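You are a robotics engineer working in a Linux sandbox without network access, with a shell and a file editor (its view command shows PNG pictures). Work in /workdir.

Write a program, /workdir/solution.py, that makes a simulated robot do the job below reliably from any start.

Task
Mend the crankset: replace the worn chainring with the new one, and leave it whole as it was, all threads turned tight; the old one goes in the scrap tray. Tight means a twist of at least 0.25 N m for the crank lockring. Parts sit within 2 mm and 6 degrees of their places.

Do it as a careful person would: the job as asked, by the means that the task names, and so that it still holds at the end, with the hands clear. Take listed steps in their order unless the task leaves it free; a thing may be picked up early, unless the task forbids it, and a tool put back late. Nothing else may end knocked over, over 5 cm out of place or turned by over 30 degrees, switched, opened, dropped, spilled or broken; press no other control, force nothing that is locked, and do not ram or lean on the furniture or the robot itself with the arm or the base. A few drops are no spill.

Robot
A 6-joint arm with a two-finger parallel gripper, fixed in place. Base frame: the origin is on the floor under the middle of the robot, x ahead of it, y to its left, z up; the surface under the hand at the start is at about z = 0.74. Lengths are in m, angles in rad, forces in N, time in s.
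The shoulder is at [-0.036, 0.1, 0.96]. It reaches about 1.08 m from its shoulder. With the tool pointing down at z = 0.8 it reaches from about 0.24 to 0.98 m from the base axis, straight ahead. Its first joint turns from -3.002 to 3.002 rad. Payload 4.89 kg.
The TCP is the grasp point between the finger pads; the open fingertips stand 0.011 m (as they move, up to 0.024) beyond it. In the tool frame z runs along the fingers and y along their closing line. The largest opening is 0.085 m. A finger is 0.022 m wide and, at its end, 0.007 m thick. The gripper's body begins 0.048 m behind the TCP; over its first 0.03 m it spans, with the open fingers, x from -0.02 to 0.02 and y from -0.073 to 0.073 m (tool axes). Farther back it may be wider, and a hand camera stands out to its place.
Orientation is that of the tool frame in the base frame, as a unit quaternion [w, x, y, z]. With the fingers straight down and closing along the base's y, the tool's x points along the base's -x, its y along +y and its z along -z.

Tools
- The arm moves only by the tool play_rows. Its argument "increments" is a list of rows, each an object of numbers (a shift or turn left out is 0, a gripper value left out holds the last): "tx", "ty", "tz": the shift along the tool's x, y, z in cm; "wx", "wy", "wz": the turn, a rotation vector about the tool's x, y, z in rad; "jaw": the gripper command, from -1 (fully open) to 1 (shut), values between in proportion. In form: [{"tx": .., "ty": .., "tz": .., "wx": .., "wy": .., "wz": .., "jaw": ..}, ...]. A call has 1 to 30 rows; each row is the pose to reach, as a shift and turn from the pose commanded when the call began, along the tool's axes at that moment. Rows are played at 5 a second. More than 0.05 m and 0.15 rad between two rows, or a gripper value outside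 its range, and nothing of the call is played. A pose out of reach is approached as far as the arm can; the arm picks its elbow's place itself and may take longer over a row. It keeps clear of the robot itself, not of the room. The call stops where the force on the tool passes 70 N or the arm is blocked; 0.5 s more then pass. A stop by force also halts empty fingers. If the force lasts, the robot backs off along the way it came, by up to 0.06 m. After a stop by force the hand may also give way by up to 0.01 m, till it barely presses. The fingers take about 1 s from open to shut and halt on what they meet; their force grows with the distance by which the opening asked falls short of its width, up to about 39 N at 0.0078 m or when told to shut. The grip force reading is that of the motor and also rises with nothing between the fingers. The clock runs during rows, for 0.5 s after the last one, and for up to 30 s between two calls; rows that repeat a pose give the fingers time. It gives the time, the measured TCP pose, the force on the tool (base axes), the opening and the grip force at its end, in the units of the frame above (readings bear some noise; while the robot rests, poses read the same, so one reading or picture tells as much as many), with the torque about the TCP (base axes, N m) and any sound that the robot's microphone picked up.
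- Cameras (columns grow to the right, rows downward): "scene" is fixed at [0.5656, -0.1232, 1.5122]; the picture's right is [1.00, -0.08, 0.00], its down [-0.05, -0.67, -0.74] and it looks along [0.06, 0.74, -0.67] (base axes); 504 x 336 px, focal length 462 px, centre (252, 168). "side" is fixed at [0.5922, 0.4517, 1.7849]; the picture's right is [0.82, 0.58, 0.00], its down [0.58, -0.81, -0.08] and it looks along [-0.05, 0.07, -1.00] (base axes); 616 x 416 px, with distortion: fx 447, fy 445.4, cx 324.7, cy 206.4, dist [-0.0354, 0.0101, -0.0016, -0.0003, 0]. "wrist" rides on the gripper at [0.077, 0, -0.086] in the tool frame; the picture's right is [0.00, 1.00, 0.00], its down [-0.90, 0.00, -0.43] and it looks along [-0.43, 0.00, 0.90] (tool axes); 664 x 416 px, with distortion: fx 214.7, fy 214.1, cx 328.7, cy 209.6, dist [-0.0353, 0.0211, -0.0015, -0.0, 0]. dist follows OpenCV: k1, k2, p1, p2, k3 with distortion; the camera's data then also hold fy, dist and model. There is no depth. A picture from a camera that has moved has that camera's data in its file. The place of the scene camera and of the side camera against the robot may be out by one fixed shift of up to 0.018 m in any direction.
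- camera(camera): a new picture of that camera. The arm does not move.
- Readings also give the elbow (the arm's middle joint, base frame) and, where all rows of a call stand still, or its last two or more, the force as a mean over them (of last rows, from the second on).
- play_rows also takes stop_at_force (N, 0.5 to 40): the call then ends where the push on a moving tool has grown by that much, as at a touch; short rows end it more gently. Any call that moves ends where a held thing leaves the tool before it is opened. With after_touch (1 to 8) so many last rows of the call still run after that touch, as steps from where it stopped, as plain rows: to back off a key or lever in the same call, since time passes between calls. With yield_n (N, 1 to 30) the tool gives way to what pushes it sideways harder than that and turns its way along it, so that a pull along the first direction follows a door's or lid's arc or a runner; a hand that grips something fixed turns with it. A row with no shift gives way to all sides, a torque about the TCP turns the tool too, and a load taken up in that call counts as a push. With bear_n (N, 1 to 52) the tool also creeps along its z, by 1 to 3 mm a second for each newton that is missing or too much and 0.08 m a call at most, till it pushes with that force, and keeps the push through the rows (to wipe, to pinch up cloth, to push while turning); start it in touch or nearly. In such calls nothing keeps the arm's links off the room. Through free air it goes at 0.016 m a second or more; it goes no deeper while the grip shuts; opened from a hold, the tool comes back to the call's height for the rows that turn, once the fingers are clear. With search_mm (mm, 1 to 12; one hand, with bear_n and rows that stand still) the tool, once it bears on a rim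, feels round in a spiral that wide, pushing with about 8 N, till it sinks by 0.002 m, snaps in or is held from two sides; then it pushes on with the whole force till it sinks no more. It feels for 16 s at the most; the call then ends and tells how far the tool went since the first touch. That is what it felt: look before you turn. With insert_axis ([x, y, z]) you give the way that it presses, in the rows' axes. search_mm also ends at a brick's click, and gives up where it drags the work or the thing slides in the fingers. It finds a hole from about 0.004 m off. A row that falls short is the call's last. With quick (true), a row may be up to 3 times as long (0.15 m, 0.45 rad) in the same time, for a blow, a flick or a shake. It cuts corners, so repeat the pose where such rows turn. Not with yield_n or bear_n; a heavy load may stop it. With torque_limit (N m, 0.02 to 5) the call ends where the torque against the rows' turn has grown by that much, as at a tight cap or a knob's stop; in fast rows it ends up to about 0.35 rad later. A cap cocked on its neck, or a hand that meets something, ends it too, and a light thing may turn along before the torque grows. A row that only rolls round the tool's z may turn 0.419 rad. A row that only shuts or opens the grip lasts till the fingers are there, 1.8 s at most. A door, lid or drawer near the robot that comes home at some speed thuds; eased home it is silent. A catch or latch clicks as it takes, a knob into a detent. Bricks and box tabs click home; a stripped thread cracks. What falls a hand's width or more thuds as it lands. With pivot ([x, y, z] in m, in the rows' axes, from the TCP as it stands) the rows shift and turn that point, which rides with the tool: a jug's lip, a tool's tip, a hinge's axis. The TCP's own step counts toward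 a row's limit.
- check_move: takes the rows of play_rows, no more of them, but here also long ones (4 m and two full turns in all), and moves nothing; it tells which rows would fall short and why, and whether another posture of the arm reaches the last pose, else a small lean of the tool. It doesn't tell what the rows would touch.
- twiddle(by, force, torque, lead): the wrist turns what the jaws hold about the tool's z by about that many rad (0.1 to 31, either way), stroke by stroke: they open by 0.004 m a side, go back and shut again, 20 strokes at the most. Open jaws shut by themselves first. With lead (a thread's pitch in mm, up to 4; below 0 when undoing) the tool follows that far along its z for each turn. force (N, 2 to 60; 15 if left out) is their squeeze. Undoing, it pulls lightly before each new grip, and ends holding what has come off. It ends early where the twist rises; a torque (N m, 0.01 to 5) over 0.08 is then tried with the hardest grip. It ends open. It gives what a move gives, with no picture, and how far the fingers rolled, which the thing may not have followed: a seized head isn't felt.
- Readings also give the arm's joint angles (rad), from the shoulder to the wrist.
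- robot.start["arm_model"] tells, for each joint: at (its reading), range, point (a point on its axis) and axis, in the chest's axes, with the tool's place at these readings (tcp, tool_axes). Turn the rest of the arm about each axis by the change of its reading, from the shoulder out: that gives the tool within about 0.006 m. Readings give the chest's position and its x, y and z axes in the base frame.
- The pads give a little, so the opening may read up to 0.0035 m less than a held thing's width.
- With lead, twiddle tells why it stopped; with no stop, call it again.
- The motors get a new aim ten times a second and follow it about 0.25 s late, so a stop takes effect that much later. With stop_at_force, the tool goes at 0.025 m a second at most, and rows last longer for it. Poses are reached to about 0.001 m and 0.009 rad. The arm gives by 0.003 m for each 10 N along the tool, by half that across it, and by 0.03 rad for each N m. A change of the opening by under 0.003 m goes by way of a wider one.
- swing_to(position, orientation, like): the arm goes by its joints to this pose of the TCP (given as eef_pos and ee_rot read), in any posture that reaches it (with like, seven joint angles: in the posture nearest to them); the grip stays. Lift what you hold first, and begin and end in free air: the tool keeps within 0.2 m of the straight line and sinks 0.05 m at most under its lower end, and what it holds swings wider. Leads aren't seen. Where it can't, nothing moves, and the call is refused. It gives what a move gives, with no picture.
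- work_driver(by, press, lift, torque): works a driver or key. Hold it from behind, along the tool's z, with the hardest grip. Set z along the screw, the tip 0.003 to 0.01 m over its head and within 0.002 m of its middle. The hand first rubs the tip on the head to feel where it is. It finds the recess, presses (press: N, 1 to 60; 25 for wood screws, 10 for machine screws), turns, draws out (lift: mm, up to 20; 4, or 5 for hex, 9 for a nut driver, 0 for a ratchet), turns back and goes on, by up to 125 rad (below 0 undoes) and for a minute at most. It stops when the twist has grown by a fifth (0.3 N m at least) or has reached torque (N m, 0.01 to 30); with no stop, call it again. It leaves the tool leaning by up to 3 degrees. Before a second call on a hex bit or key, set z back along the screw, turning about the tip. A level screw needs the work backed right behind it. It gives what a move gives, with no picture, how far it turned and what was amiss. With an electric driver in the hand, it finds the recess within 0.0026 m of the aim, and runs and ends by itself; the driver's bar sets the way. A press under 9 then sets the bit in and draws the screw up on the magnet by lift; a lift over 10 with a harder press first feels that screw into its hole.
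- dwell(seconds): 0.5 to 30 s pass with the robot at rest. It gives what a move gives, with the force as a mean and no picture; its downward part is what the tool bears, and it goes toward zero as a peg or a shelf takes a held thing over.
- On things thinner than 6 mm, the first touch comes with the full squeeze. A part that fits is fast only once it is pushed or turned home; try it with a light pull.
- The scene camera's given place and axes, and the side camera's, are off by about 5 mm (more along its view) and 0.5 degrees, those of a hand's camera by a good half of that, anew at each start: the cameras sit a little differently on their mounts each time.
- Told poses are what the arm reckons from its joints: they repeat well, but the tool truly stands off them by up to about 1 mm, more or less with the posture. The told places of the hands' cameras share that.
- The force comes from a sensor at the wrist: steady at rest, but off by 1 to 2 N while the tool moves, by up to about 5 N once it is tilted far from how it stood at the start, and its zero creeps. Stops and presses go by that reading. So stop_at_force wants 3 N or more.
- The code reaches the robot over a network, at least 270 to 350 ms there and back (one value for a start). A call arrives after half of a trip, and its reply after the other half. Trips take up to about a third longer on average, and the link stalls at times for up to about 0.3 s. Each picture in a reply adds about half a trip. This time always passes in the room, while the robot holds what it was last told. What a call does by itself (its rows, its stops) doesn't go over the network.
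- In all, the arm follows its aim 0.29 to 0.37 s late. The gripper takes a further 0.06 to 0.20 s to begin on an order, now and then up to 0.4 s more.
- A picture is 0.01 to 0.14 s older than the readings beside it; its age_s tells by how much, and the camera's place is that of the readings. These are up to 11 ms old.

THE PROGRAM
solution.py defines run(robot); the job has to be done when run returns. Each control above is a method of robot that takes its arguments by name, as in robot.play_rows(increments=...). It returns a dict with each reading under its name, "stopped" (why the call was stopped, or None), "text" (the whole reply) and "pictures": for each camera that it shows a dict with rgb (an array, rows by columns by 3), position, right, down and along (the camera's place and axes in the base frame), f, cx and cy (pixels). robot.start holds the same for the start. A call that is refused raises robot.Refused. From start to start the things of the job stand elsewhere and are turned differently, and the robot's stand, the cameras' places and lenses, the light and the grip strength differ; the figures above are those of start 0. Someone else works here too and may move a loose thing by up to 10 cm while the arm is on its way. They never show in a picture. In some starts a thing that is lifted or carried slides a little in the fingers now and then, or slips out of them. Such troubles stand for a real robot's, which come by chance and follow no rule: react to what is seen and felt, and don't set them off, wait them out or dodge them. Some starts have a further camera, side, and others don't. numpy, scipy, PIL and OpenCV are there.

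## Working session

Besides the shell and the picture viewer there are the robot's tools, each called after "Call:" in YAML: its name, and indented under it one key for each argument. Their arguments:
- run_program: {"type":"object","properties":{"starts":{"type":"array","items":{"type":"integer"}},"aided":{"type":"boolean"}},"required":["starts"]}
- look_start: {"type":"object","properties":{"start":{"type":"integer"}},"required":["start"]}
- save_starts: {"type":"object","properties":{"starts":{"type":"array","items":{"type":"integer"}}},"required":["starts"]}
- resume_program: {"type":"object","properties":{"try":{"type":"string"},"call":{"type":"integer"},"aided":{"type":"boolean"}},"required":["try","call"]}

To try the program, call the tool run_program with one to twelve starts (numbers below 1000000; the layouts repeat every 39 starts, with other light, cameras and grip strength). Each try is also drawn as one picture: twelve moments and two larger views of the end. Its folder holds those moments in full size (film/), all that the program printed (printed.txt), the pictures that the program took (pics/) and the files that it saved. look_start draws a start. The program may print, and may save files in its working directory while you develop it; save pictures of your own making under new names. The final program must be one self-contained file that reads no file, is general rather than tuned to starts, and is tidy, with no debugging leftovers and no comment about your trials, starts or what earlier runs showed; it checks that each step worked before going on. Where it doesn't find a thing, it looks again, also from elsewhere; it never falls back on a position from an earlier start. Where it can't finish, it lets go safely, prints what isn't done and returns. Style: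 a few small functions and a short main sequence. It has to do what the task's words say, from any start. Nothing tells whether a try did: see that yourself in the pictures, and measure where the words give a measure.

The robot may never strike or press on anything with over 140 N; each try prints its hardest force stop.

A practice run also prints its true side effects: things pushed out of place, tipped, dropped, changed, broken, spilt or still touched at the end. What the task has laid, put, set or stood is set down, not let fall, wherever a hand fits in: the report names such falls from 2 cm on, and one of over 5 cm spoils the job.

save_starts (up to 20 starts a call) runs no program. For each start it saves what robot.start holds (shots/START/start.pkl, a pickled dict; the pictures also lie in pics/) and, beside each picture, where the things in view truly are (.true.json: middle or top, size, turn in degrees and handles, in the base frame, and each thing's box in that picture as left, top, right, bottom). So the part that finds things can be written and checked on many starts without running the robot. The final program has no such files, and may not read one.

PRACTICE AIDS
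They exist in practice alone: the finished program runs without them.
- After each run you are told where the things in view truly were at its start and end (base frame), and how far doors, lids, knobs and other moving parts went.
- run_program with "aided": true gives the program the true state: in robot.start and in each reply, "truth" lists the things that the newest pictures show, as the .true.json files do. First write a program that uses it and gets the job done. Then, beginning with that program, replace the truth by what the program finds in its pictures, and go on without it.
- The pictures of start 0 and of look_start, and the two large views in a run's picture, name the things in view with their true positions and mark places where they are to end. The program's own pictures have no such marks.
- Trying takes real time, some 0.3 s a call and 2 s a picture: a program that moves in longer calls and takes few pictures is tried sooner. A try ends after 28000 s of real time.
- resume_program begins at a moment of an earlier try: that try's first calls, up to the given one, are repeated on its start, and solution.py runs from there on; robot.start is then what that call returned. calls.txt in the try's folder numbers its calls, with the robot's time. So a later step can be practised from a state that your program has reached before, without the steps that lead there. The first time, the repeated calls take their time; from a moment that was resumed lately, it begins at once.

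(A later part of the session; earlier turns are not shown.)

```bash
cd /workdir; cut -c1-210 runs/012_start0/log.txt | head -150
```

```text
   0.0    #1 shot 0 side
   3.5    #3 9 {'tx': -22.07, 'ty': 14.66, 'tz': 10.54, 'wz': -0.82} -> [0.5586, 0.5998, 0.9341] F [-0.4, -0.2, 0.2] T 0.0 w 0.0853 0.0 j -0.113  
   3.5    #4 shot 1 wrist
   3.5 search ((<[578.4 621.6 800. ] h0.0 t[0. 0.]>, <[578.4 621.6 807. ] h0.0 t[0. 0.]>, <[578.4 621.6 814. ] h0.0 t[0. 0.]>), 0.2000) = (0.8917, <[579.4 615.2 810.2] h-0.0 t[0.8 2.2]>) 
   5.9    #6 3 {'tx': -3.72, 'ty': -0.48, 'tz': 7.54} -> [0.5884, 0.6244, 0.8579] F [0.6, -0.7, 0.5] T 0.01 w 0.0853 0.0 j -0.112  
   5.9    #7 shot 2 wrist
   5.9 search ((<[579.4 615.2 806.2] h-0.0 t[0.8 2.2]>, <[579.4 615.2 814.2] h-0.0 t[0.8 2.2]>), 0.0200) = (0.8667, <[579.6 616.7 807.1] h0.0 t[-1.8  0.5]>) 
   5.9 confirm (MOUNTED, <[579.4 615.2 810.2] h-0.0 t[0.8 2.2]>, 0.0000) = <[579.6 616.7 807.1] h0.1 t[-1.8  0.6]> TRUE [0.58, 0.622, 0.806] -45.0 0
   5.9 find (MOUNTED) = <[579.6 616.7 807.1] h0.1 t[-1.8  0.6]> TRUE [0.58, 0.622, 0.806] -45.0 0
   5.9    #8 shot 3 wrist
   5.9 search ((<[579.6 616.7 788.6] h0.0 t[0. 0.]>, <[579.6 616.7 792.6] h0.0 t[0. 0.]>, <[579.6 616.7 796.6] h0.0 t[0. 0.]>, <[579.6 616.7 800.6] h0.0 t[0. 0.]>, <[579.6 616.7 804.6] h0.0 t[0. 0.]>, <[579.6 6
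   8.2    #9 1 {'tx': 1.09, 'ty': 0.07, 'tz': 1.07} -> [0.5803, 0.6165, 0.8473] F [-0.1, -0.4, 0.1] T 0.01 w 0.0853 0.0 j -0.112  
   9.3    #10 1 {'wz': 0.11} -> [0.5804, 0.6165, 0.8475] F [0.3, -0.1, 0.3] T 0.01 w 0.0853 0.1 j -0.003  
  10.6    #11 1 {} -> [0.5803, 0.6165, 0.8475] F [0.2, -0.2, 0.3] T 0.02 w 0.0853 0.1 j -0.005  
  10.6    #12 shot 4 wrist
  12.8    #13 4 {'wz': -1.25} -> [0.5801, 0.6165, 0.8472] F [0.3, 0.6, -0.2] T 0.01 w 0.0853 0.0 j -1.251  
  14.2    #14 1 {} -> [0.5801, 0.6165, 0.8472] F [0.1, 0.3, 0.1] T 0.01 w 0.0853 0.1 j -1.246  
  14.2    #15 shot 5 wrist
  16.4    #16 4 {'wz': -1.25} -> [0.5801, 0.6167, 0.8473] F [0.4, -0.3, 0.2] T 0.01 w 0.0853 0.0 j -2.503  
  17.7    #17 1 {} -> [0.5801, 0.6167, 0.8473] F [0.3, -0.5, -0.1] T 0.01 w 0.0853 0.2 j -2.499  
  17.7    #18 shot 6 wrist
  21.2    #19 10 {'wz': 3.75} -> [0.58, 0.6164, 0.8473] F [-0.4, -0.1, 0.5] T 0.0 w 0.0853 0.0 j 1.25  
  22.5    #20 1 {} -> [0.58, 0.6164, 0.8476] F [-0.3, -0.1, 0.6] T 0.01 w 0.0853 0.0 j 1.246  
  22.5    #21 shot 7 wrist
  24.7    #22 4 {'wz': 1.25} -> [0.5799, 0.6163, 0.8474] F [-0.2, -0.6, 0.1] T 0.0 w 0.0853 0.0 j 2.505  
  26.0    #23 1 {} -> [0.5801, 0.6164, 0.8476] F [0.2, -0.5, 0.1] T 0.01 w 0.0853 0.0 j 2.501  
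  26.0    #24 shot 8 wrist
  26.0 calibrate (<[ 76.1  -0.  -86.4] h89.9 t[-24.7  -0. ]>, <[579.8 616.6 800.7] h45.1 t[0. 0.]>) = (0.7423, <[ 71.9   3.8 -86.2] h89.9 t[-24.8   0.3]>, <[579.7 622.4 801.3] h45.1 t[0. 0.]>) 
  28.6    #25 1 {'jaw': 0.11} -> [0.5801, 0.6164, 0.8476] F [-0.2, -0.3, 0.0] T 0.01 w 0.038 0.1 j 2.501  
  29.9    #26 2 {'tx': 0.56, 'ty': -0.16, 'tz': 0.04} -> [0.5795, 0.6227, 0.8468] F [-0.7, -0.5, 0.4] T 0.01 w 0.038 0.0 j 2.506  
  34.0    #27 27 {'tz': 2.69} -> [0.5797, 0.6228, 0.8342] F [-0.3, 0.1, 1.4] T 0.01 w 0.038 0.1 j 2.506 in row 17: the force on the tool changed by as much  
  34.0 survey () = None 
  35.9    #29 3 {'tz': -1.32} -> [0.5798, 0.6227, 0.8468] F [-0.1, -0.5, -0.2] T 0.0 w 0.038 0.1 j 2.506  
  38.3    #30 7 {'wz': -2.51} -> [0.5796, 0.6227, 0.8473] F [0.1, -0.3, -0.1] T 0.0 w 0.038 0.0 j -0.002  
  40.4    #31 6 {'tx': 19.16, 'ty': -2.7, 'tz': -6.85, 'wz': -0.11} -> [0.451, 0.4769, 0.9154] F [0.9, 0.1, -0.6] T 0.0 w 0.038 0.0 j -0.157  
  40.4    #32 shot 9 wrist
  40.4 free_spot () = <[476.3 495.9 744.9] h0.0 t[0. 0.]> 
  42.7    #33 1 {'jaw': -0.55} -> [0.4513, 0.4767, 0.9154] F [0.3, -0.1, -0.4] T 0.01 w 0.066 0.1 j -0.159  
  44.9    #34 6 {'tx': -19.39, 'ty': 0.48, 'tz': 6.87} -> [0.5798, 0.6215, 0.8466] F [-0.7, -0.8, -0.4] T 0.0 w 0.066 0.0 j -0.115  
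  47.4    #35 8 {'wz': 2.92} -> [0.58, 0.6218, 0.8462] F [0.2, -0.2, 0.3] T 0.0 w 0.066 0.1 j 2.812  
  50.0    #36 8 {'tx': 0.08, 'ty': -0.05, 'tz': 2.25} -> [0.5804, 0.6227, 0.8235] F [-0.3, -0.4, 0.7] T 0.02 w 0.066 0.0 j 2.808  
  52.1    #37 1 {'jaw': 1.0} -> [0.58, 0.6229, 0.824] F [0.7, -0.7, 0.5] T 0.0 w 0.0548 37.9 j 2.81  
  55.8    #38 14 {'tz': -0.09, 'wz': -5.6} -> [0.5802, 0.6227, 0.8249] F [0.1, -0.3, 0.1] T 0.01 w 0.0548 38.7 j -2.798  
  57.3    #39 3 {'tz': -0.3} -> [0.5803, 0.6227, 0.825] F [0.0, -1.5, -6.4] T -0.02 w 0.0548 38.2 j -2.796  
  58.5    #40 1 {'tz': 0.3} -> [0.5802, 0.6227, 0.825] F [-0.8, -3.2, 0.0] T -0.03 w 0.0548 38.1 j -2.796  
  58.5 comes_off () = False 
  60.1    #41 1 {'jaw': -0.55} -> [0.5803, 0.6227, 0.8251] F [0.0, 0.1, -0.2] T 0.0 w 0.0664 0.2 j -2.796  
  63.8    #42 14 {'wz': 5.6} -> [0.5805, 0.6229, 0.8249] F [0.0, 0.0, 0.4] T 0.01 w 0.0664 0.0 j 2.806  
  64.9    #43 1 {'tx': -0.03, 'ty': -0.02, 'tz': -0.02} -> [0.5804, 0.623, 0.825] F [0.3, -0.4, 0.3] T 0.01 w 0.0664 0.1 j 2.801  
  67.2    #44 1 {'jaw': 1.0} -> [0.5802, 0.6231, 0.8252] F [-1.1, -0.3, 0.4] T -0.01 w 0.0548 38.5 j 2.801  
  71.0    #45 14 {'tz': -0.09, 'wz': -5.6} -> [0.5804, 0.6227, 0.826] F [2.7, 0.3, 0.1] T -0.04 w 0.0548 38.1 j -2.803  
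  72.5    #46 3 {'tz': -0.3} -> [0.5804, 0.6227, 0.826] F [3.2, -0.4, -4.5] T -0.04 w 0.0548 37.9 j -2.803  
  73.7    #47 1 {'tz': 0.3} -> [0.5803, 0.6227, 0.826] F [2.5, -0.8, 1.0] T -0.03 w 0.0548 38.4 j -2.803  
  73.7 comes_off () = False 
  75.2    #48 1 {'jaw': -0.55} -> [0.5801, 0.6227, 0.8259] F [0.0, -0.2, 0.7] T 0.0 w 0.0664 0.0 j -2.803  
  79.2    #49 15 {'wz': 5.6} -> [0.58, 0.623, 0.8258] F [-0.4, 0.3, 0.1] T 0.0 w 0.0668 0.2 j 2.805  
  80.3    #50 1 {'tx': -0.04} -> [0.5801, 0.623, 0.8259] F [0.1, -0.4, 0.0] T 0.0 w 0.0668 0.2 j 2.803  
  82.6    #51 1 {'jaw': 1.0} -> [0.58, 0.623, 0.8261] F [-0.1, 2.9, 1.1] T 0.0 w 0.0548 37.4 j 2.801  
  86.4    #52 14 {'tz': -0.09, 'wz': -5.6} -> [0.5802, 0.6227, 0.827] F [2.4, 0.7, 0.4] T -0.05 w 0.0548 37.6 j -2.801  
  87.9    #53 3 {'tz': -0.3} -> [0.5802, 0.6227, 0.8271] F [4.0, 1.1, -5.6] T -0.03 w 0.0548 37.4 j -2.803  
  89.0    #54 1 {'tz': 0.3} -> [0.5802, 0.6227, 0.8271] F [2.7, 0.3, 0.5] T -0.03 w 0.0548 37.4 j -2.803  
  89.0 comes_off () = False 
  90.5    #55 1 {'jaw': -0.55} -> [0.5798, 0.6226, 0.8267] F [-0.1, 0.1, 0.1] T 0.01 w 0.066 0.1 j -2.794  
  94.3    #56 14 {'wz': 5.59} -> [0.5794, 0.6228, 0.8268] F [0.0, 0.1, 0.3] T 0.01 w 0.066 0.2 j 2.8  
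  95.4    #57 1 {'tx': -0.03} -> [0.5794, 0.6229, 0.8269] F [0.1, -0.1, 0.6] T 0.01 w 0.066 0.0 j 2.794  
  97.7    #58 1 {'jaw': 1.0} -> [0.5797, 0.6227, 0.8272] F [0.0, 0.0, 0.4] T 0.03 w 0.0548 37.9 j 2.803  
 101.4    #59 14 {'tz': -0.09, 'wz': -5.6} -> [0.5796, 0.6224, 0.8283] F [-0.3, -0.3, 0.0] T -0.01 w 0.0548 38.0 j -2.801  
 103.0    #60 3 {'tz': -0.3} -> [0.5796, 0.6224, 0.8283] F [0.2, -0.1, -5.4] T 0.03 w 0.0548 38.4 j -2.801  
 104.1    #61 1 {'tz': 0.3} -> [0.5796, 0.6224, 0.8283] F [-0.7, -0.8, 0.1] T 0.02 w 0.0548 38.3 j -2.8  
 104.1 comes_off () = False 
 105.6    #62 1 {'jaw': -0.55} -> [0.5796, 0.6224, 0.8283] F [0.0, -0.1, 0.0] T 0.01 w 0.0664 0.1 j -2.8  
 109.5    #63 14 {'wz': 5.6} -> [0.5794, 0.6224, 0.8275] F [-0.1, -0.3, 0.4] T 0.0 w 0.0664 0.0 j 2.796  
 110.6    #64 1 {'ty': 0.02} -> [0.5794, 0.6224, 0.8274] F [-0.1, 0.0, 0.4] T 0.01 w 0.0664 0.1 j 2.796  
 112.9    #65 1 {'jaw': 1.0} -> [0.5795, 0.6223, 0.8276] F [-0.2, 0.0, 0.3] T 0.0 w 0.0545 37.8 j 2.798  
 116.7    #66 14 {'tz': -0.09, 'wz': -5.6} -> [0.5796, 0.6223, 0.828] F [-0.1, -0.6, 0.4] T 0.0 w 0.0545 37.8 j -2.8  
 118.2    #67 3 {'tz': -0.3} -> [0.5797, 0.6221, 0.8316] F [0.1, -0.1, -0.1] T 0.0 w 0.0545 37.6 j -2.801  
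 118.2 comes_off () = True 
 120.0    #68 4 {'tz': -1.6} -> [0.5796, 0.622, 0.8472] F [0.0, -0.5, -0.5] T -0.01 w 0.0545 37.9 j -2.801  
 120.0    #69 shot 10 wrist
 120.0 see_hold () = None hold <[ 0.2  0.  16.6] h-8.6 t[3.4 0.5]> <[579.8 622.  830.6] h29.7 t[3.3 0.7]> TRUE [0.58, 0.622, 0.83] 120.0 0
 121.7    #70 1 {'tz': -0.41} -> [0.5797, 0.622, 0.8511] F [-0.5, -0.2, -0.2] T 0.0 w 0.0545 37.9 j -2.801  
 124.2    #71 8 {'wz': 2.8} -> [0.5798, 0.6218, 0.8516] F [-0.3, 0.3, -0.4] T 0.01 w 0.0545 37.9 j -0.002  
 126.9    #72 9 {'tx': 15.95, 'ty': -2.84, 'tz': 0.38, 'wy': 0.06, 'wz': -0.1} -> [0.4769, 0.4966, 0.8471] F [0.0, 0.2, -0.5] T 0.01 w 0.054 33.5 j -0.14  
 126.9    #73 shot 11 wrist
 126.9 see_hold () = None hold <[-2.7 -0.1 27.1] h-0.1 t[6.8 0.5]> <[477.7 497.5 819.9] h-133.7 t[-2.5 -2.3]> TRUE [0.476, 0.496, 0.824] -35.0 3
 130.0    #74 13 {'tx': -0.32, 'ty': -0.05, 'tz': 6.29, 'wy': 0.06} -> [0.4773, 0.4967, 0.8171] F [0.4, 0.0, -0.3] T 0.0 w 0.0176 1.1 j -0.141 in row 9: the held thing left the tool; the commande 
 130.0 SETBACK #74 the crank lockring is not in the fingers
 134.2    #75 21 {'tx': -0.52, 'ty': -0.06, 'tz': 6.15} -> [0.4777, 0.4967, 0.7739] F [-0.5, -0.2, 0.5] T 0.02 w 0.0 29.8 j -0.141 in row 17: the force on the tool changed by as much  
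 136.4    #76 1 {'jaw': -0.53} -> [0.4777, 0.4966, 0.7741] F [-0.4, -0.1, 0.0] T 0.02 w 0.0656 0.1 j -0.141  
 140.4    #77 15 {'tx': 0.62, 'ty': 0.07, 'tz': -7.32} -> [0.4771, 0.4965, 0.8471] F [-0.2, 0.0, -0.6] T 0.0 w 0.0656 0.0 j -0.141  
 141.9    #78 1 {'jaw': -1.0} -> [0.4771, 0.4965, 0.847] F [-0.1, -0.2, -0.7] T 0.01 w 0.0853 0.0 j -0.141  
 143.4    #80 1 {'tx': 0.37, 'ty': -0.42, 'tz': -1.26, 'wy': -0.08} -> [0.4782, 0.4915, 0.8605] F [0.0, -0.4, -0.3] T 0.01 w 0.0853 0.0 j -0.148  
 143.4    #81 shot 12 wrist
 143.4 search ((<[477.5 497.1 785.9] h-133.8 t[-1.3 -1.4]>, <[477.5 497.1 793.9] h-133.8 t[-1.3 -1.4]>), 0.0200) = (0.8417, <[456.  506.8 739.8] h-134.0 t[-4.6 -7.5]>) 
 143.4 confirm (crank lockring, <[477.5 497.1 789.9] h-133.8 t[-1.3 -1.4]>) = <[456.  506.8 739.8] h-134.0 t[-4.6 -7.5]> TRUE [0.455, 0.505, 0.744] -38.0 0
 143.4 find (crank lockring) = <[456.  506.8 739.8] h-134.0 t[-4.6 -7.5]> TRUE [0.455, 0.505, 0.744] -38.0 0
 143.4 remove_lockring () = None 
 146.3    #83 5 {'tx': -16.65, 'ty': 1.3, 'tz': 0.03, 'wz': -0.02} -> [0.5849, 0.6208, 0.8603] F [0.1, -0.4, 0.1] T 0.02 w 0.0853 0.0 j -0.112  
 146.3    #84 shot 13 wrist
 146.3 search ((<[579.7 622.4 796.4] h-44.9 t[0. 0.]>, <[579.7 622.4 804.4] h-44.9 t[0. 0.]>), 0.0200) = (0.8480, <[580.  622.7 800.4] h-44.8 t[0.1 0.1]>) 
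 146.3 confirm (worn chainring, <[579.7 622.4 800.4] h-44.9 t[0. 0.]>) = <[580.  622.7 800.4] h-44.8 t[0.1 0.1]> TRUE [0.58, 0.622, 0.8] -45.0 0
 146.3 find (worn chainring) = <[580.  622.7 800.4] h-44.8 t[0.1 0.1]> TRUE [0.58, 0.622, 0.8] -45.0 0
 146.3    #85 shot 14 side
 150.9    #87 7 {'tx': 5.49, 'ty': 19.01, 'tz': -7.48, 'wz': -0.24} -> [0.4092, 0.7102, 0.9343] F [-0.2, -0.4, 0.3] T 0.0 w 0.0853 0.1 j -0.119  
 150.9    #88 shot 15 wrist
 150.9 search ((<[428.4 756.  770.4] h0.0 t[0. 0.]>), 0.2000) = (0.9667, <[431.2 757.2 771.8] h45.2 t[ 0.2 -0.4]>) 
 153.8    #90 1 {'tx': -1.83, 'ty': -0.1, 'tz': 2.93} -> [0.4179, 0.7253, 0.9061] F [0.4, -0.5, -0.1] T 0.01 w 0.0853 0.1 j -0.106  
 153.8    #91 shot 16 wrist
 153.8 search ((<[431.2 757.2 767.8] h45.2 t[ 0.2 -0.4]>, <[431.2 757.2 775.8] h45.2 t[ 0.2 -0.4]>), 0.0200) = (1.0000, <[431.3 756.9 771.4] h45.3 t[ 0.2 -0.4]>) 
 153.8 confirm (scrap tray, <[431.2 757.2 771.8] h45.2 t[ 0.2 -0.4]>, 0.0000) = <[431.3 756.9 771.4] h45.3 t[ 0.2 -0.4]> TRUE [0.431, 0.757, 0.744] -45.0 None
 153.8 find (scrap tray) = <[431.3 756.9 771.4] h45.3 t[ 0.2 -0.4]> TRUE [0.431, 0.757, 0.744] -45.0 None
 157.4    #94 6 {'tx': 0.94, 'ty': -19.11, 'tz': 5.85, 'wz': 0.27} -> [0.5797, 0.6221, 0.8473] F [-0.6, -0.1, 0.8] T 0.0 w 0.0853 0.0 j -0.075  
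 159.0    #95 1 {'jaw': -0.65} -> [0.5795, 0.6221, 0.8473] F [-0.4, -0.2, 0.1] T 0.01 w 0.0704 0.1 j -0.075  
 160.5    #96 3 {'tx': -0.08, 'ty': 0.02, 'tz': 1.28} -> [0.5796, 0.623, 0.8347] F [0.6, -0.5, 0.5] T 0.01 w 0.0704 0.0 j -0.073  
 160.5    #97 shot 17 wrist
 163.5    #98 8 {'tx': 0.04, 'ty': -0.02, 'tz': 2.19} -> [0.5793, 0.6224, 0.8131] F [-0.1, 0.6, 0.9] T 0.01 w 0.0704 0.1 j -0.086  
 165.8    #99 1 {'jaw': 1.0} -> [0.5793, 0.6224, 0.8131] F [-0.3, 0.4, 0.3] T 0.01 w 0.06 38.0 j -0.086  
 165.8 pick (worn chainring, <[580.  622.7 800.4] h-44.8 t[0.1 0.1]>, <[431.3 756.9 747.4] h0.0 t[0. 0.]>, 0) = None hold <[-0.2 -0.3 12.6] h-89.8 t[-0.3  0.2]> <[579.6 622.4 800.5] h-44.8 t[0.1 0.1]> TRUE [0.5
 168.6    #100 9 {'tz': -3.49} -> [0.5795, 0.6225, 0.8477] F [-0.2, -0.3, -1.3] T -0.01 w 0.06 38.2 j -0.086  
 168.6    #101 shot 18 wrist
 168.6 see_hold () = None hold <[-0.  -0.  12.9] h-89.7 t[0.2 0.3]> <[579.5 622.6 834.8] h-44.9 t[-0.2 -0.1]> TRUE [0.579, 0.623, 0.835] -45.0 0
 172.4    #102 11 {'tx': 0.85, 'ty': 19.99, 'tz': 0.09, 'wz': -0.26} -> [0.4314, 0.7568, 0.8475] F [0.0, 0.3, -0.8] T 0.01 w 0.06 38.3 j -0.098  
 172.4    #103 shot 19 wrist
 172.4 see_hold () = None hold <[-0.  -0.  12.9] h-89.7 t[0.2 0.3]> <[431.3 756.9 834.6] h-30.1 t[ 0.  -0.3]> TRUE [0.431, 0.757, 0.834] -30.0 0
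 176.1    #104 10 {'ty': -0.04, 'tz': 4.93} -> [0.4313, 0.7571, 0.7981] F [-0.2, 0.3, -0.2] T 0.02 w 0.06 38.0 j -0.096  
 176.1    #105 shot 20 wrist
 176.1 see_hold () = None hold <[-0.1 -0.  12.9] h-89.8 t[0.1 0.2]> <[431.2 757.1 785.2] h-30.1 t[0.2 0.3]> TRUE [0.431, 0.757, 0.785] -30.0 1
 176.1    #106 shot 21 wrist
 179.4    #107 6 {'ty': -0.02, 'tz': 2.19} -> [0.4314, 0.7566, 0.776] F [0.3, -0.5, 0.0] T 0.02 w 0.06 38.3 j -0.103  
 182.0    #108 10 {'tz': 1.89} -> [0.4314, 0.757, 0.7634] F [-0.5, 0.2, 0.6] T 0.02 w 0.06 37.8 j -0.096 in row 9: the force on the tool changed by as much a 
 182.0    #109 shot 22 wrist
 182.0 see_hold () = None hold <[-0.1 -0.1 12.7] h-89.6 t[0.2 0.3]> <[431.4 757.  750.7] h-30.3 t[0.1 0.3]> TRUE [0.431, 0.757, 0.75] -30.0 1
 182.0 lower (<[431.3 756.9 747.4] h0.0 t[0. 0.]>, 0.0160) = 0.0033 hold <[-0.1 -0.1 12.7] h-89.6 t[0.2 0.3]> <[431.4 757.  750.7] h-30.3 t[0.1 0.3]> TRUE [0.431, 0.757, 0.75] -30.0 1
 184.2    #110 1 {'jaw': -0.65} -> [0.4315, 0.757, 0.7634] F [0.1, -0.1, -0.1] T 0.01 w 0.0708 0.0 j -0.096  
 188.5    #111 17 {'tx': 0.07, 'ty': 0.04, 'tz': -8.4} -> [0.4311, 0.7568, 0.8473] F [-0.5, -0.3, 0.0] T 0.0 w 0.0708 0.1 j -0.096  
 189.8    #112 1 {'jaw': -1.0} -> [0.4311, 0.7567, 0.8473] F [-0.3, -0.1, -0.2] T 0.0 w 0.0853 0.1 j -0.096  
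 191.3    #114 1 {'tx': 2.19, 'ty': -0.49, 'tz': -1.26} -> [0.4248, 0.7347, 0.8604] F [-0.4, 0.0, -0.1] T -0.01 w 0.0853 0.1 j -0.113  
 191.3    #115 shot 23 wrist
 191.3 search ((<[431.3 757.  746.5] h-30.1 t[0.2 0.3]>, <[431.3 757.  754.5] h-30.1 t[0.2 0.3]>), 0.0200) = (0.9696, <[431.5 757.4 746.5] h-30.1 t[ 0.1 -0.3]>) 
 191.3 confirm (worn chainring, <[431.3 757.  750.5] h-30.1 t[0.2 0.3]>) = <[431.5 757.4 746.5] h-30.1 t[ 0.1 -0.3]> TRUE [0.431, 0.757, 0.746] -30.0 0
 191.3 find (worn chainring) = <[431.5 757.4 746.5] h-30.1 t[ 0.1 -0.3]> TRUE [0.431, 0.757, 0.746] -30.0 0
 193.6    #117 2 {'tx': 1.13, 'tz': -4.49} -> [0.4185, 0.7248, 0.9049] F [-0.4, -0.7, -0.3] T 0.0 w 0.0853 0.0 j -0.113  
 193.6    #118 shot 24 wrist
 193.6 search ((<[431.3 756.9 767.4] h45.3 t[ 0.2 -0.4]>, <[431.3 756.9 775.4] h45.3 t[ 0.2 -0.4]>), 0.0200) = (1.0000, <[431.5 757.2 771.2] h45.2 t[ 0.2 -0.4]>) 
 193.6 confirm (scrap tray, <[431.3 756.9 771.4] h45.3 t[ 0.2 -0.4]>) = <[431.5 757.1 771.2] h45.2 t[ 0.2 -0.4]> TRUE [0.431, 0.757, 0.744] -45.0 None
 193.6 find (scrap tray) = <[431.5 757.1 771.2] h45.2 t[ 0.2 -0.4]> TRUE [0.431, 0.757, 0.744] -45.0 None
 193.6 scrap_worn_chainring () = None 
 193.6    #119 shot 25 side
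 199.4    #121 15 {'tx': 13.78, 'ty': -49.22, 'tz': -3.03, 'wz': 0.61} -> [0.7786, 0.3617, 0.9355] F [-0.8, 0.3, -0.2] T 0.0 w 0.0853 0.1 j -0.14  
 199.4    #122 shot 26 wrist
```

```bash
cd /workdir; cut -c1-230 runs/012_start0/log.txt | tail -n +151
```

```text
 199.4 search ((<[819.  387.  742.4] h0.0 t[0. 0.]>, <[819.  387.  750.4] h0.0 t[0. 0.]>, <[819.  387.  758.4] h0.0 t[0. 0.]>, <[819.  387.  766.4] h0.0 t[0. 0.]>, <[819.  387.  774.4] h0.0 t[0. 0.]>, <[819.  387.  782.4] h0.0 t[0
 201.9    #124 3 {'tx': -4.81, 'ty': 0.22, 'tz': 7.54} -> [0.821, 0.3848, 0.8604] F [-0.3, -0.2, 0.5] T 0.02 w 0.0853 0.0 j -0.134  
 201.9    #125 shot 27 wrist
 201.9 search ((<[821.6 389.9 786.1] h59.8 t[ 0.3 -0.2]>, <[821.6 389.9 794.1] h59.8 t[ 0.3 -0.2]>), 0.0200) = (1.0000, <[822.  389.7 790. ] h59.9 t[0.2 0.1]>) 
 201.9 confirm (new chainring, <[821.6 389.9 790.1] h59.8 t[ 0.3 -0.2]>, 0.0000) = <[822.  389.7 790. ] h-30.1 t[0.2 0.1]> TRUE [0.822, 0.39, 0.789] -30.0 0
 201.9 find (new chainring) = <[822.  389.7 790. ] h-30.1 t[0.2 0.1]> TRUE [0.822, 0.39, 0.789] -30.0 0
 201.9 on_splines (<[822.  389.7 790. ] h-30.1 t[0.2 0.1]>) = False 
 205.4    #128 6 {'tx': -0.33, 'ty': 0.42, 'tz': 1.28, 'wz': -0.6} -> [0.8223, 0.3896, 0.847] F [-0.6, -0.1, 0.5] T 0.01 w 0.0853 0.0 j -0.731  
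 207.0    #129 1 {'jaw': -0.65} -> [0.8224, 0.3896, 0.8472] F [-0.2, -0.2, 0.8] T 0.01 w 0.0704 0.0 j -0.73  
 208.9    #130 5 {'tz': 2.31} -> [0.8224, 0.3895, 0.8247] F [0.0, 0.3, 0.2] T 0.02 w 0.0704 0.0 j -0.73  
 208.9    #131 shot 28 wrist
 212.1    #132 8 {'tx': 0.02, 'ty': 0.02, 'tz': 2.23} -> [0.8223, 0.3894, 0.8023] F [-0.4, -0.3, 0.4] T 0.02 w 0.0704 0.1 j -0.73  
 214.4    #133 1 {'jaw': 1.0} -> [0.8223, 0.3894, 0.8026] F [0.0, 0.1, 0.2] T 0.02 w 0.06 38.4 j -0.73  
 214.4 pick (new chainring, <[822.  389.7 790. ] h-30.1 t[0.2 0.1]>, <[579.7 622.4 800.4] h-44.9 t[0. 0.]>, 0) = None hold <[ 0.1  0.5 12.7] h-89.9 t[ 0.  -0.1]> <[821.8 389.5 789.9] h-30.2 t[0.2 0.1]> TRUE [0.822, 0.39, 0.789] -3
 217.8    #134 12 {'tx': 0.02, 'tz': -4.56} -> [0.8221, 0.3895, 0.8478] F [-0.7, 0.1, -0.9] T 0.0 w 0.06 37.9 j -0.73  
 217.8    #135 shot 29 wrist
 217.8 see_hold () = None hold <[ 0.   0.  13.1] h-89.9 t[0.2 0.1]> <[822.  389.4 834.7] h-30.2 t[-0.   0.1]> TRUE [0.822, 0.39, 0.834] -30.0 0
 223.0    #136 17 {'tx': -7.95, 'ty': 32.65, 'tz': 0.04, 'wz': 0.26} -> [0.5797, 0.6225, 0.8474] F [0.1, -0.5, -1.1] T 0.01 w 0.06 38.1 j -0.079  
 223.0    #137 shot 30 wrist
 223.0 see_hold () = None hold <[ 0.2  0.2 12.7] h-89.8 t[-0.2  0.1]> <[579.4 622.4 834.7] h-45.1 t[0.3 0.3]> TRUE [0.58, 0.622, 0.833] -45.0 0
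 225.2    #138 3 {'tx': -0.02, 'ty': -0.03, 'tz': 1.43} -> [0.5801, 0.6226, 0.8329] F [-0.3, 0.0, -0.4] T 0.01 w 0.06 38.8 j -0.079  
 225.2    #139 shot 31 wrist
 225.2 see_hold () = None hold <[ 0.2  0.1 12.7] h-89.8 t[-0.2  0.3]> <[579.9 622.6 820.2] h-45.1 t[-0.4  0.1]> TRUE [0.58, 0.623, 0.819] -45.0 1
 227.0    #140 1 {'tz': 0.39} -> [0.5801, 0.6225, 0.8285] F [0.3, 0.2, -0.3] T 0.01 w 0.06 38.3 j -0.087  
 230.0    #141 10 {'tx': 0.02, 'tz': 1.88} -> [0.58, 0.6225, 0.8137] F [-0.3, 0.3, 0.4] T 0.02 w 0.06 38.2 j -0.089 in row 10: the force on the tool changed by as much  
 230.0    #142 shot 32 wrist
 230.0 see_hold () = None hold <[ 0.2  0.1 12.6] h-89.7 t[-0.3  0.6]> <[579.7 622.5 801.1] h-44.7 t[0.  0.4]> TRUE [0.58, 0.623, 0.8] -45.0 0
 230.0 lower (<[579.7 622.4 800.4] h-44.9 t[0. 0.]>, 0.0160) = 0.0007 hold <[ 0.2  0.1 12.6] h-89.7 t[-0.3  0.6]> <[579.7 622.5 801.1] h-44.7 t[0.  0.4]> TRUE [0.58, 0.623, 0.8] -45.0 0
 232.1    #143 1 {'jaw': -0.65} -> [0.58, 0.6225, 0.8137] F [0.0, 0.1, 0.3] T 0.02 w 0.0708 0.0 j -0.089  
 234.5    #144 7 {'ty': 0.02, 'tz': -3.37} -> [0.5801, 0.6225, 0.8476] F [0.0, -0.3, -0.7] T 0.0 w 0.0708 0.0 j -0.089  
 236.0    #145 1 {'jaw': -1.0} -> [0.5802, 0.6225, 0.8474] F [-0.1, -0.1, -0.5] T 0.0 w 0.0853 0.1 j -0.089  
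 237.5    #147 1 {'tx': -0.23, 'ty': -0.42, 'tz': -1.27, 'wz': -0.02} -> [0.5843, 0.6211, 0.8601] F [-0.3, -0.2, -0.4] T 0.01 w 0.0853 0.0 j -0.11  
 237.5    #148 shot 33 wrist
 237.5 search ((<[579.7 622.5 797. ] h-44.6 t[0.2 0. ]>, <[579.7 622.5 805. ] h-44.6 t[0.2 0. ]>), 0.0200) = (1.0000, <[580.2 622.6 801.1] h-44.6 t[-0.1  0.4]>) 
 237.5 confirm (new chainring, <[579.7 622.5 801. ] h-44.6 t[0.2 0. ]>) = <[580.2 622.6 801. ] h-44.6 t[-0.1  0.4]> TRUE [0.58, 0.623, 0.8] -45.0 0
 237.5 find (new chainring) = <[580.2 622.6 801. ] h-44.6 t[-0.1  0.4]> TRUE [0.58, 0.623, 0.8] -45.0 0
 237.5 on_splines (<[580.2 622.6 801. ] h-44.6 t[-0.1  0.4]>) = True 
 237.5 fit_new_chainring () = None 
 240.6    #150 6 {'tx': 19.83, 'ty': 1.02, 'tz': -0.05, 'wz': -0.02} -> [0.4418, 0.4835, 0.8601] F [0.2, 0.5, -0.3] T 0.01 w 0.0853 0.1 j -0.15  
 240.6    #151 shot 34 wrist
 240.6 search ((<[456.  506.8 735.8] h-134.0 t[-4.6 -7.5]>, <[456.  506.8 743.8] h-134.0 t[-4.6 -7.5]>), 0.0200) = (0.8250, <[458.6 509.  737.7] h-134.0 t[-5.6 -5.4]>) 
 240.6 confirm (crank lockring, <[456.  506.8 739.8] h-134.0 t[-4.6 -7.5]>) = <[458.6 509.  737.7] h-134.0 t[-5.4 -5. ]> TRUE [0.455, 0.505, 0.744] -38.0 0
 240.6 find (crank lockring) = <[458.6 509.  737.7] h-134.0 t[-5.4 -5. ]> TRUE [0.455, 0.505, 0.744] -38.0 0
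 240.6    #152 shot 35 wrist
 243.8    #155 2 {'tx': -2.43, 'ty': 0.52, 'tz': 1.27, 'wy': -0.13} -> [0.4536, 0.505, 0.8471] F [-0.3, -0.6, 0.5] T 0.01 w 0.0853 0.2 j -0.147  
 245.3    #156 1 {'jaw': -0.53} -> [0.4536, 0.5049, 0.8472] F [-0.3, -0.2, 0.4] T 0.0 w 0.0652 0.0 j -0.147  
 248.9    #157 13 {'tx': 0.8, 'ty': 0.05, 'tz': 6.39} -> [0.4547, 0.5048, 0.7834] F [0.0, 0.2, 0.6] T 0.01 w 0.0652 0.1 j -0.148  
 248.9    #158 shot 36 wrist
 251.9    #159 7 {'tx': 0.08, 'ty': -0.02, 'tz': 1.99} -> [0.4556, 0.5055, 0.7636] F [0.4, -0.2, 0.4] T 0.01 w 0.0652 0.0 j -0.148  
 254.0    #160 1 {'jaw': 1.0} -> [0.4555, 0.5054, 0.7638] F [0.5, -0.4, 0.4] T 0.01 w 0.0548 37.7 j -0.147  
 254.0 pick (crank lockring, <[458.6 509.  737.7] h-134.0 t[-5.4 -5. ]>, <[579.7 622.4 810.9] h-44.9 t[0. 0.]>, 0) = None hold <[-0.5  0.1 24.2] h2.4 t[-0.2 -0.2]> <[458.1 507.9 739.9] h-134.0 t[-5.4 -5. ]> TRUE [0.455, 0.505, 0.7
 259.7    #161 24 {'tx': -1.17, 'ty': -0.1, 'tz': -9.17} -> [0.455, 0.5059, 0.8558] F [0.7, -0.3, -0.3] T -0.01 w 0.0548 37.3 j -0.147  
 259.7    #162 shot 37 wrist
 259.7 see_hold () = None hold <[ 0.4 -0.1 20.8] h-6.2 t[-4.2 -0.3]> <[456.8 507.4 835.1] h-125.4 t[-2.7 -2.1]> TRUE [0.455, 0.506, 0.836] -38.0 0
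 263.1    #163 9 {'tx': -16.61, 'ty': -1.45, 'tz': 3.02, 'wy': 0.06, 'wz': 0.02} -> [0.5784, 0.6213, 0.8479] F [-0.3, -0.6, -0.3] T 0.0 w 0.0548 37.0 j -0.108  
 263.1    #164 shot 38 wrist
 263.1 see_hold () = None hold <[ 1.1 -0.1 20.3] h2.4 t[-5.2 -1. ]> <[578.9 621.4 827.6] h-135.6 t[1.  0.3]> TRUE [0.578, 0.62, 0.828] -39.0 3
 264.8    #165 1 {'tx': -0.07, 'ty': 0.03, 'tz': 0.28, 'wy': -0.02} -> [0.5791, 0.6223, 0.845] F [-0.1, 0.0, 0.4] T 0.0 w 0.0548 37.8 j -0.115  
 264.8    #166 shot 39 wrist
 264.8 see_hold () = None hold <[ 0.7  0.  20.8] h2.4 t[-4.8 -0.4]> <[580.1 623.  824.2] h-135.2 t[-0.5 -0.1]> TRUE [0.579, 0.621, 0.826] -39.0 2
 266.8    #167 2 {'tx': 0.08, 'ty': -0.03, 'tz': 0.44} -> [0.5797, 0.6219, 0.8409] F [-0.1, 0.5, 0.4] T 0.0 w 0.0548 37.3 j -0.117  
 269.2    #168 7 {'tx': 0.13, 'ty': 0.02, 'tz': 1.2} -> [0.5797, 0.6223, 0.8299] F [1.5, 1.2, -2.2] T 0.0 w 0.0548 37.6 j -0.108 in row 7: the force on the tool changed by as much a 
 269.2    #169 shot 40 wrist
 269.2 see_hold () = None hold <[ 0.4 -0.1 20.4] h-6.2 t[-3.6  0.1]> <[580.7 623.2 809.5] h-127.0 t[-1.1 -0.7]> TRUE [0.58, 0.622, 0.811] -39.0 0
 269.2 lower (<[579.7 622.4 810.9] h-44.9 t[0. 0.]>, 0.0090) = -0.0013 hold <[ 0.4 -0.1 20.4] h-6.2 t[-3.6  0.1]> <[580.7 623.2 809.5] h-127.0 t[-1.1 -0.7]> TRUE [0.58, 0.622, 0.811] -39.0 0
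 271.4    #170 1 {'jaw': -0.53} -> [0.5795, 0.6212, 0.8313] F [0.5, 0.1, 0.2] T 0.01 w 0.0656 0.0 j -0.108  
 273.1    #171 4 {'tx': -0.15, 'tz': -1.74} -> [0.5795, 0.6214, 0.8483] F [-0.1, -0.6, -0.6] T 0.0 w 0.0656 0.1 j -0.108  
 274.6    #172 1 {'jaw': -1.0} -> [0.5795, 0.6214, 0.8483] F [0.0, -0.6, -0.4] T 0.0 w 0.0853 0.1 j -0.108  
 276.1    #174 1 {'tx': -0.87, 'ty': -0.44, 'tz': -1.17, 'wy': 0.08} -> [0.5873, 0.6245, 0.861] F [0.0, -0.2, -0.5] T 0.0 w 0.0853 0.0 j -0.119  
 276.1    #175 shot 41 wrist
 276.1 search ((<[580.5 623.  805.1] h-135.6 t[ 0.1 -0.1]>, <[580.5 623.  813.1] h-135.6 t[ 0.1 -0.1]>), 0.0200) = (0.6833, <[581.  623.6 806.4] h-135.5 t[-8.2 -7.8]>) 
 276.1 confirm (crank lockring, <[580.5 623.  809.1] h-135.6 t[ 0.1 -0.1]>) = <[581.  623.6 806.4] h-135.5 t[-8.2 -7.8]> TRUE [0.579, 0.622, 0.81] -38.0 0
 276.1 find (crank lockring) = <[581.  623.6 806.4] h-135.5 t[-8.2 -7.8]> TRUE [0.579, 0.622, 0.81] -38.0 0
 276.1    #176 shot 42 wrist
 276.1 start_lockring () = None 
 278.8    #177 1 {'jaw': -0.55} -> [0.5873, 0.6246, 0.8612] F [-0.3, -0.1, -0.3] T 0.01 w 0.0664 0.0 j -0.12  
 279.9    #178 1 {'tx': 0.71, 'ty': 0.45, 'tz': 1.31} -> [0.5792, 0.6219, 0.8482] F [0.7, 0.2, 0.9] T 0.01 w 0.0664 0.0 j -0.115  
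 282.2    #179 7 {'wz': -2.68} -> [0.5793, 0.6221, 0.8479] F [0.0, -0.5, 0.3] T 0.01 w 0.0664 0.0 j -2.798  
 284.6    #180 7 {'tx': 0.03, 'tz': 1.9} -> [0.5796, 0.6219, 0.8289] F [-0.2, -0.4, 0.4] T 0.02 w 0.0664 0.0 j -2.794  
 286.1    #181 1 {'jaw': -0.21} -> [0.5796, 0.6219, 0.829] F [-0.1, -0.2, 0.6] T 0.03 w 0.0548 11.2 j -2.794  
 287.3    #182 1 {'tz': 0.1} -> [0.5796, 0.6219, 0.829] F [-0.3, -0.9, 2.8] T 0.02 w 0.0548 11.5 j -2.794  
 292.0    #183 19 {'tz': 0.09, 'wz': 5.6} -> [0.5796, 0.6224, 0.8281] F [0.2, -0.1, 3.1] T 0.06 w 0.0548 11.5 j 2.81  
 293.6    #184 1 {'jaw': -0.55} -> [0.5797, 0.6225, 0.827] F [0.1, 0.2, 0.3] T 0.01 w 0.0664 0.1 j 2.801  
 297.5    #185 15 {'wz': -5.6} -> [0.5799, 0.6225, 0.8273] F [0.0, -0.5, 0.1] T 0.01 w 0.0664 0.1 j -2.803  
 298.6    #186 1 {'ty': -0.02, 'tz': -0.09} -> [0.5799, 0.6225, 0.8274] F [-0.1, 0.1, 0.1] T 0.01 w 0.0664 0.1 j -2.798  
 300.1    #187 1 {'jaw': -0.21} -> [0.5798, 0.6225, 0.8288] F [-0.9, 0.7, 0.8] T 0.0 w 0.0548 10.7 j -2.798  
 301.3    #188 1 {'tz': 0.1} -> [0.5798, 0.6226, 0.8288] F [-1.2, -0.3, 4.1] T 0.02 w 0.0548 11.0 j -2.798  
 306.1    #189 19 {'tz': 0.09, 'wz': 5.6} -> [0.5797, 0.6224, 0.8272] F [-0.5, -0.4, 3.0] T 0.05 w 0.0548 10.6 j 2.806  
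 307.4    #190 1 {'jaw': -0.55} -> [0.5796, 0.6222, 0.8259] F [0.0, -0.3, 0.3] T 0.01 w 0.066 0.0 j 2.801  
 311.3    #191 15 {'wz': -5.6} -> [0.5799, 0.6222, 0.8263] F [-0.2, -0.2, 0.2] T 0.0 w 0.066 0.1 j -2.801  
 312.4    #192 1 {'tz': -0.12} -> [0.5798, 0.6224, 0.8274] F [0.1, -0.3, 0.0] T 0.01 w 0.066 0.2 j -2.796  
 314.0    #193 1 {'jaw': -0.21} -> [0.5798, 0.6227, 0.8276] F [0.1, -0.1, 0.3] T 0.02 w 0.0548 10.7 j -2.798  
 315.1    #194 1 {'tz': 0.1} -> [0.5798, 0.6227, 0.8276] F [-0.1, -0.7, 3.0] T 0.01 w 0.0548 11.0 j -2.798  
 319.9    #195 19 {'tz': 0.09, 'wz': 5.6} -> [0.5797, 0.6227, 0.8264] F [0.0, -0.2, 2.3] T 0.04 w 0.0548 9.9 j 2.806  
 321.6    #196 1 {'jaw': -0.55} -> [0.5797, 0.6227, 0.8256] F [0.2, -0.1, -0.6] T 0.01 w 0.066 0.0 j 2.8  
 325.3    #197 14 {'wz': -5.6} -> [0.5798, 0.6226, 0.8257] F [0.1, -0.2, 0.5] T 0.0 w 0.066 0.1 j -2.801  
 326.5    #198 1 {'tz': -0.08} -> [0.5798, 0.6226, 0.8258] F [-0.1, 0.0, 0.7] T 0.01 w 0.066 0.1 j -2.798  
 328.6    #199 1 {'jaw': -0.21} -> [0.5798, 0.6225, 0.8268] F [-0.3, -0.6, 3.1] T 0.01 w 0.0548 11.2 j -2.798  
 329.8    #200 1 {'tz': 0.1} -> [0.5798, 0.6225, 0.8268] F [-0.2, -0.7, 3.3] T 0.01 w 0.0548 10.5 j -2.798  
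 335.3    #201 19 {'tz': 0.09, 'wz': 5.6} -> [0.5797, 0.6226, 0.8248] F [0.1, -0.2, 2.6] T -0.01 w 0.0548 11.5 j 2.806  
 336.7    #202 1 {'jaw': -0.55} -> [0.5796, 0.6225, 0.8242] F [0.1, -0.6, 0.3] T 0.01 w 0.0664 0.1 j 2.803  
 340.6    #203 15 {'wz': -5.6} -> [0.5799, 0.6226, 0.8246] F [0.0, -0.2, -0.5] T 0.02 w 0.0664 0.0 j -2.806  
 341.7    #204 1 {'tz': -0.15} -> [0.58, 0.6225, 0.8256] F [-0.1, 0.3, -0.2] T 0.0 w 0.0664 0.2 j -2.803  
 343.2    #205 1 {'jaw': -0.21} -> [0.58, 0.6225, 0.8256] F [0.0, 0.1, 0.0] T -0.01 w 0.0545 10.5 j -2.803  
 344.4    #206 1 {'tz': 0.1} -> [0.58, 0.6225, 0.8256] F [-0.1, -0.3, 1.9] T -0.01 w 0.0545 10.0 j -2.803  
 348.1    #207 19 {'tz': 0.09, 'wz': 5.6} -> [0.5798, 0.6227, 0.8251] F [0.9, -0.1, 0.2] T -0.11 w 0.0548 10.2 j 0.38 in row 13: the torque grew by the amount asked; the  
 349.7    #208 1 {'jaw': -0.55} -> [0.5798, 0.6227, 0.8251] F [-0.1, -0.1, -0.2] T 0.0 w 0.066 0.0 j 0.38  
 351.4    #209 4 {'wz': -1.38} -> [0.5798, 0.6227, 0.825] F [0.0, -0.1, 0.0] T 0.02 w 0.066 0.1 j -1.005  
 352.6    #210 1 {'tx': 0.03, 'ty': 0.02, 'tz': 0.1} -> [0.5796, 0.6226, 0.8236] F [0.1, 0.1, -0.1] T 0.02 w 0.066 0.1 j -1.0  
 354.8    #211 1 {'jaw': 1.0} -> [0.5797, 0.6226, 0.8239] F [0.5, 1.0, -0.3] T 0.0 w 0.0548 37.8 j -1.0  
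 355.9    #212 1 {} -> [0.5797, 0.6226, 0.8239] F [0.8, 0.8, 0.6] T 0.14 w 0.0548 37.4 j -0.986  
 357.0    #213 1 {} -> [0.5797, 0.6226, 0.8239] F [0.5, 0.6, 0.5] T 0.13 w 0.0548 37.6 j -0.972  
 358.1    #214 1 {} -> [0.5797, 0.6226, 0.8239] F [-0.1, 0.7, 0.4] T 0.18 w 0.0548 37.1 j -0.96  
 359.3    #215 1 {} -> [0.5797, 0.6226, 0.8239] F [-0.3, -0.2, -0.1] T 0.17 w 0.0548 37.0 j -0.946  
 360.4    #216 1 {} -> [0.5797, 0.6226, 0.8239] F [0.8, 0.4, 0.0] T 0.2 w 0.0548 37.7 j -0.934  
 361.5    #217 1 {} -> [0.5797, 0.6226, 0.8239] F [-0.6, -0.5, 0.9] T 0.22 w 0.0548 37.4 j -0.918  
 362.7    #218 1 {} -> [0.5797, 0.6226, 0.8239] F [-0.4, -0.9, 0.6] T 0.23 w 0.0548 37.6 j -0.902  
 363.9    #219 1 {} -> [0.5797, 0.6226, 0.8239] F [0.5, -0.2, -0.1] T 0.2 w 0.0548 37.2 j -0.892  
 365.0    #220 1 {} -> [0.5797, 0.6226, 0.8239] F [0.6, 0.3, 0.1] T 0.27 w 0.0548 37.2 j -0.871  
 366.1    #221 1 {} -> [0.5797, 0.6226, 0.8239] F [0.5, 0.1, -0.1] T 0.28 w 0.0548 37.6 j -0.86  
 367.4    #222 1 {} -> [0.5797, 0.6226, 0.8239] F [-0.1, 0.0, -0.4] T 0.26 w 0.0548 37.2 j -0.84  
 368.5    #223 1 {} -> [0.5797, 0.6226, 0.8239] F [-0.4, -0.6, 0.3] T 0.3 w 0.0548 37.4 j -0.831  
 369.7    #224 1 {} -> [0.5797, 0.6226, 0.8239] F [0.3, -0.3, -0.1] T 0.29 w 0.0548 37.3 j -0.813  
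 370.9    #225 1 {} -> [0.5797, 0.6226, 0.8239] F [0.4, -0.9, 0.3] T 0.35 w 0.0548 37.8 j -0.799  
 372.1    #226 1 {} -> [0.5797, 0.6226, 0.8239] F [-0.8, -1.1, 0.7] T 0.37 w 0.0548 37.4 j -0.785  
 373.2    #227 1 {} -> [0.5797, 0.6226, 0.8239] F [1.1, 0.0, 0.1] T 0.37 w 0.0548 37.3 j -0.77  
 374.3    #228 1 {} -> [0.5797, 0.6226, 0.8239] F [0.7, 0.2, -0.1] T 0.36 w 0.0548 37.8 j -0.752  
 375.4    #229 1 {} -> [0.5797, 0.6226, 0.8239] F [1.1, -0.1, -0.1] T 0.41 w 0.0548 37.3 j -0.742  
 376.5    #230 1 {} -> [0.5797, 0.6226, 0.8239] F [-1.4, -0.6, 0.6] T 0.38 w 0.0548 37.4 j -0.724  
 377.6    #231 1 {} -> [0.5797, 0.6225, 0.8239] F [-1.9, -1.0, 0.6] T 0.44 w 0.0548 37.6 j -0.714  
 378.8    #232 1 {} -> [0.5797, 0.6225, 0.8239] F [-1.1, -0.6, 0.7] T 0.45 w 0.0548 37.6 j -0.696  
 380.2    #233 1 {'jaw': -0.55} -> [0.5797, 0.6225, 0.8239] F [-0.4, -0.4, -0.1] T 0.01 w 0.0656 0.0 j -0.686  
 382.2    #234 5 {'tz': -2.35} -> [0.5797, 0.6226, 0.8469] F [0.0, -0.3, -0.5] T -0.01 w 0.0656 0.1 j -0.686  
 383.9    #235 1 {'jaw': -1.0} -> [0.5797, 0.6226, 0.847] F [-0.4, -0.5, -0.4] T 0.0 w 0.0853 0.1 j -0.686  
 383.9 tighten () = None 
 386.2    #237 5 {'tx': 0.38, 'ty': -0.77, 'tz': -1.29, 'wz': 0.58} -> [0.5859, 0.6165, 0.8599] F [-0.3, 0.2, -0.3] T 0.0 w 0.0853 0.1 j -0.115  
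 386.2    #238 shot 43 wrist
 386.2 search ((<[579.6 616.7 803.1] h0.1 t[-1.8  0.6]>, <[579.6 616.7 811.1] h0.1 t[-1.8  0.6]>), 0.0200) = (0.8417, <[580.8 623.7 804.2] h0.1 t[ 0.4 -0.2]>) 
 386.2 confirm (MOUNTED, <[579.6 616.7 807.1] h0.1 t[-1.8  0.6]>) = <[580.8 623.7 804.2] h0.0 t[ 0.5 -0.2]> TRUE [0.58, 0.622, 0.806] -70.0 0
 386.2 find (MOUNTED) = <[580.8 623.7 804.2] h0.0 t[ 0.5 -0.2]> TRUE [0.58, 0.622, 0.806] -70.0 0
 386.2 SETBACK #238 the crankset does not look whole
 387.9    #239 1 {} -> [0.5859, 0.6165, 0.86] F [-0.6, 0.2, -0.3] T 0.0 w 0.0853 0.1 j -0.119  
 389.0    #240 1 {'jaw': -1.0} -> [0.5859, 0.6165, 0.86] F [-0.4, 0.2, -0.1] T 0.01 w 0.0853 0.0 j -0.119  
 389.0 seat <[579.7 622.4 800.4] h-44.9 t[0. 0.]> cpu 6
```

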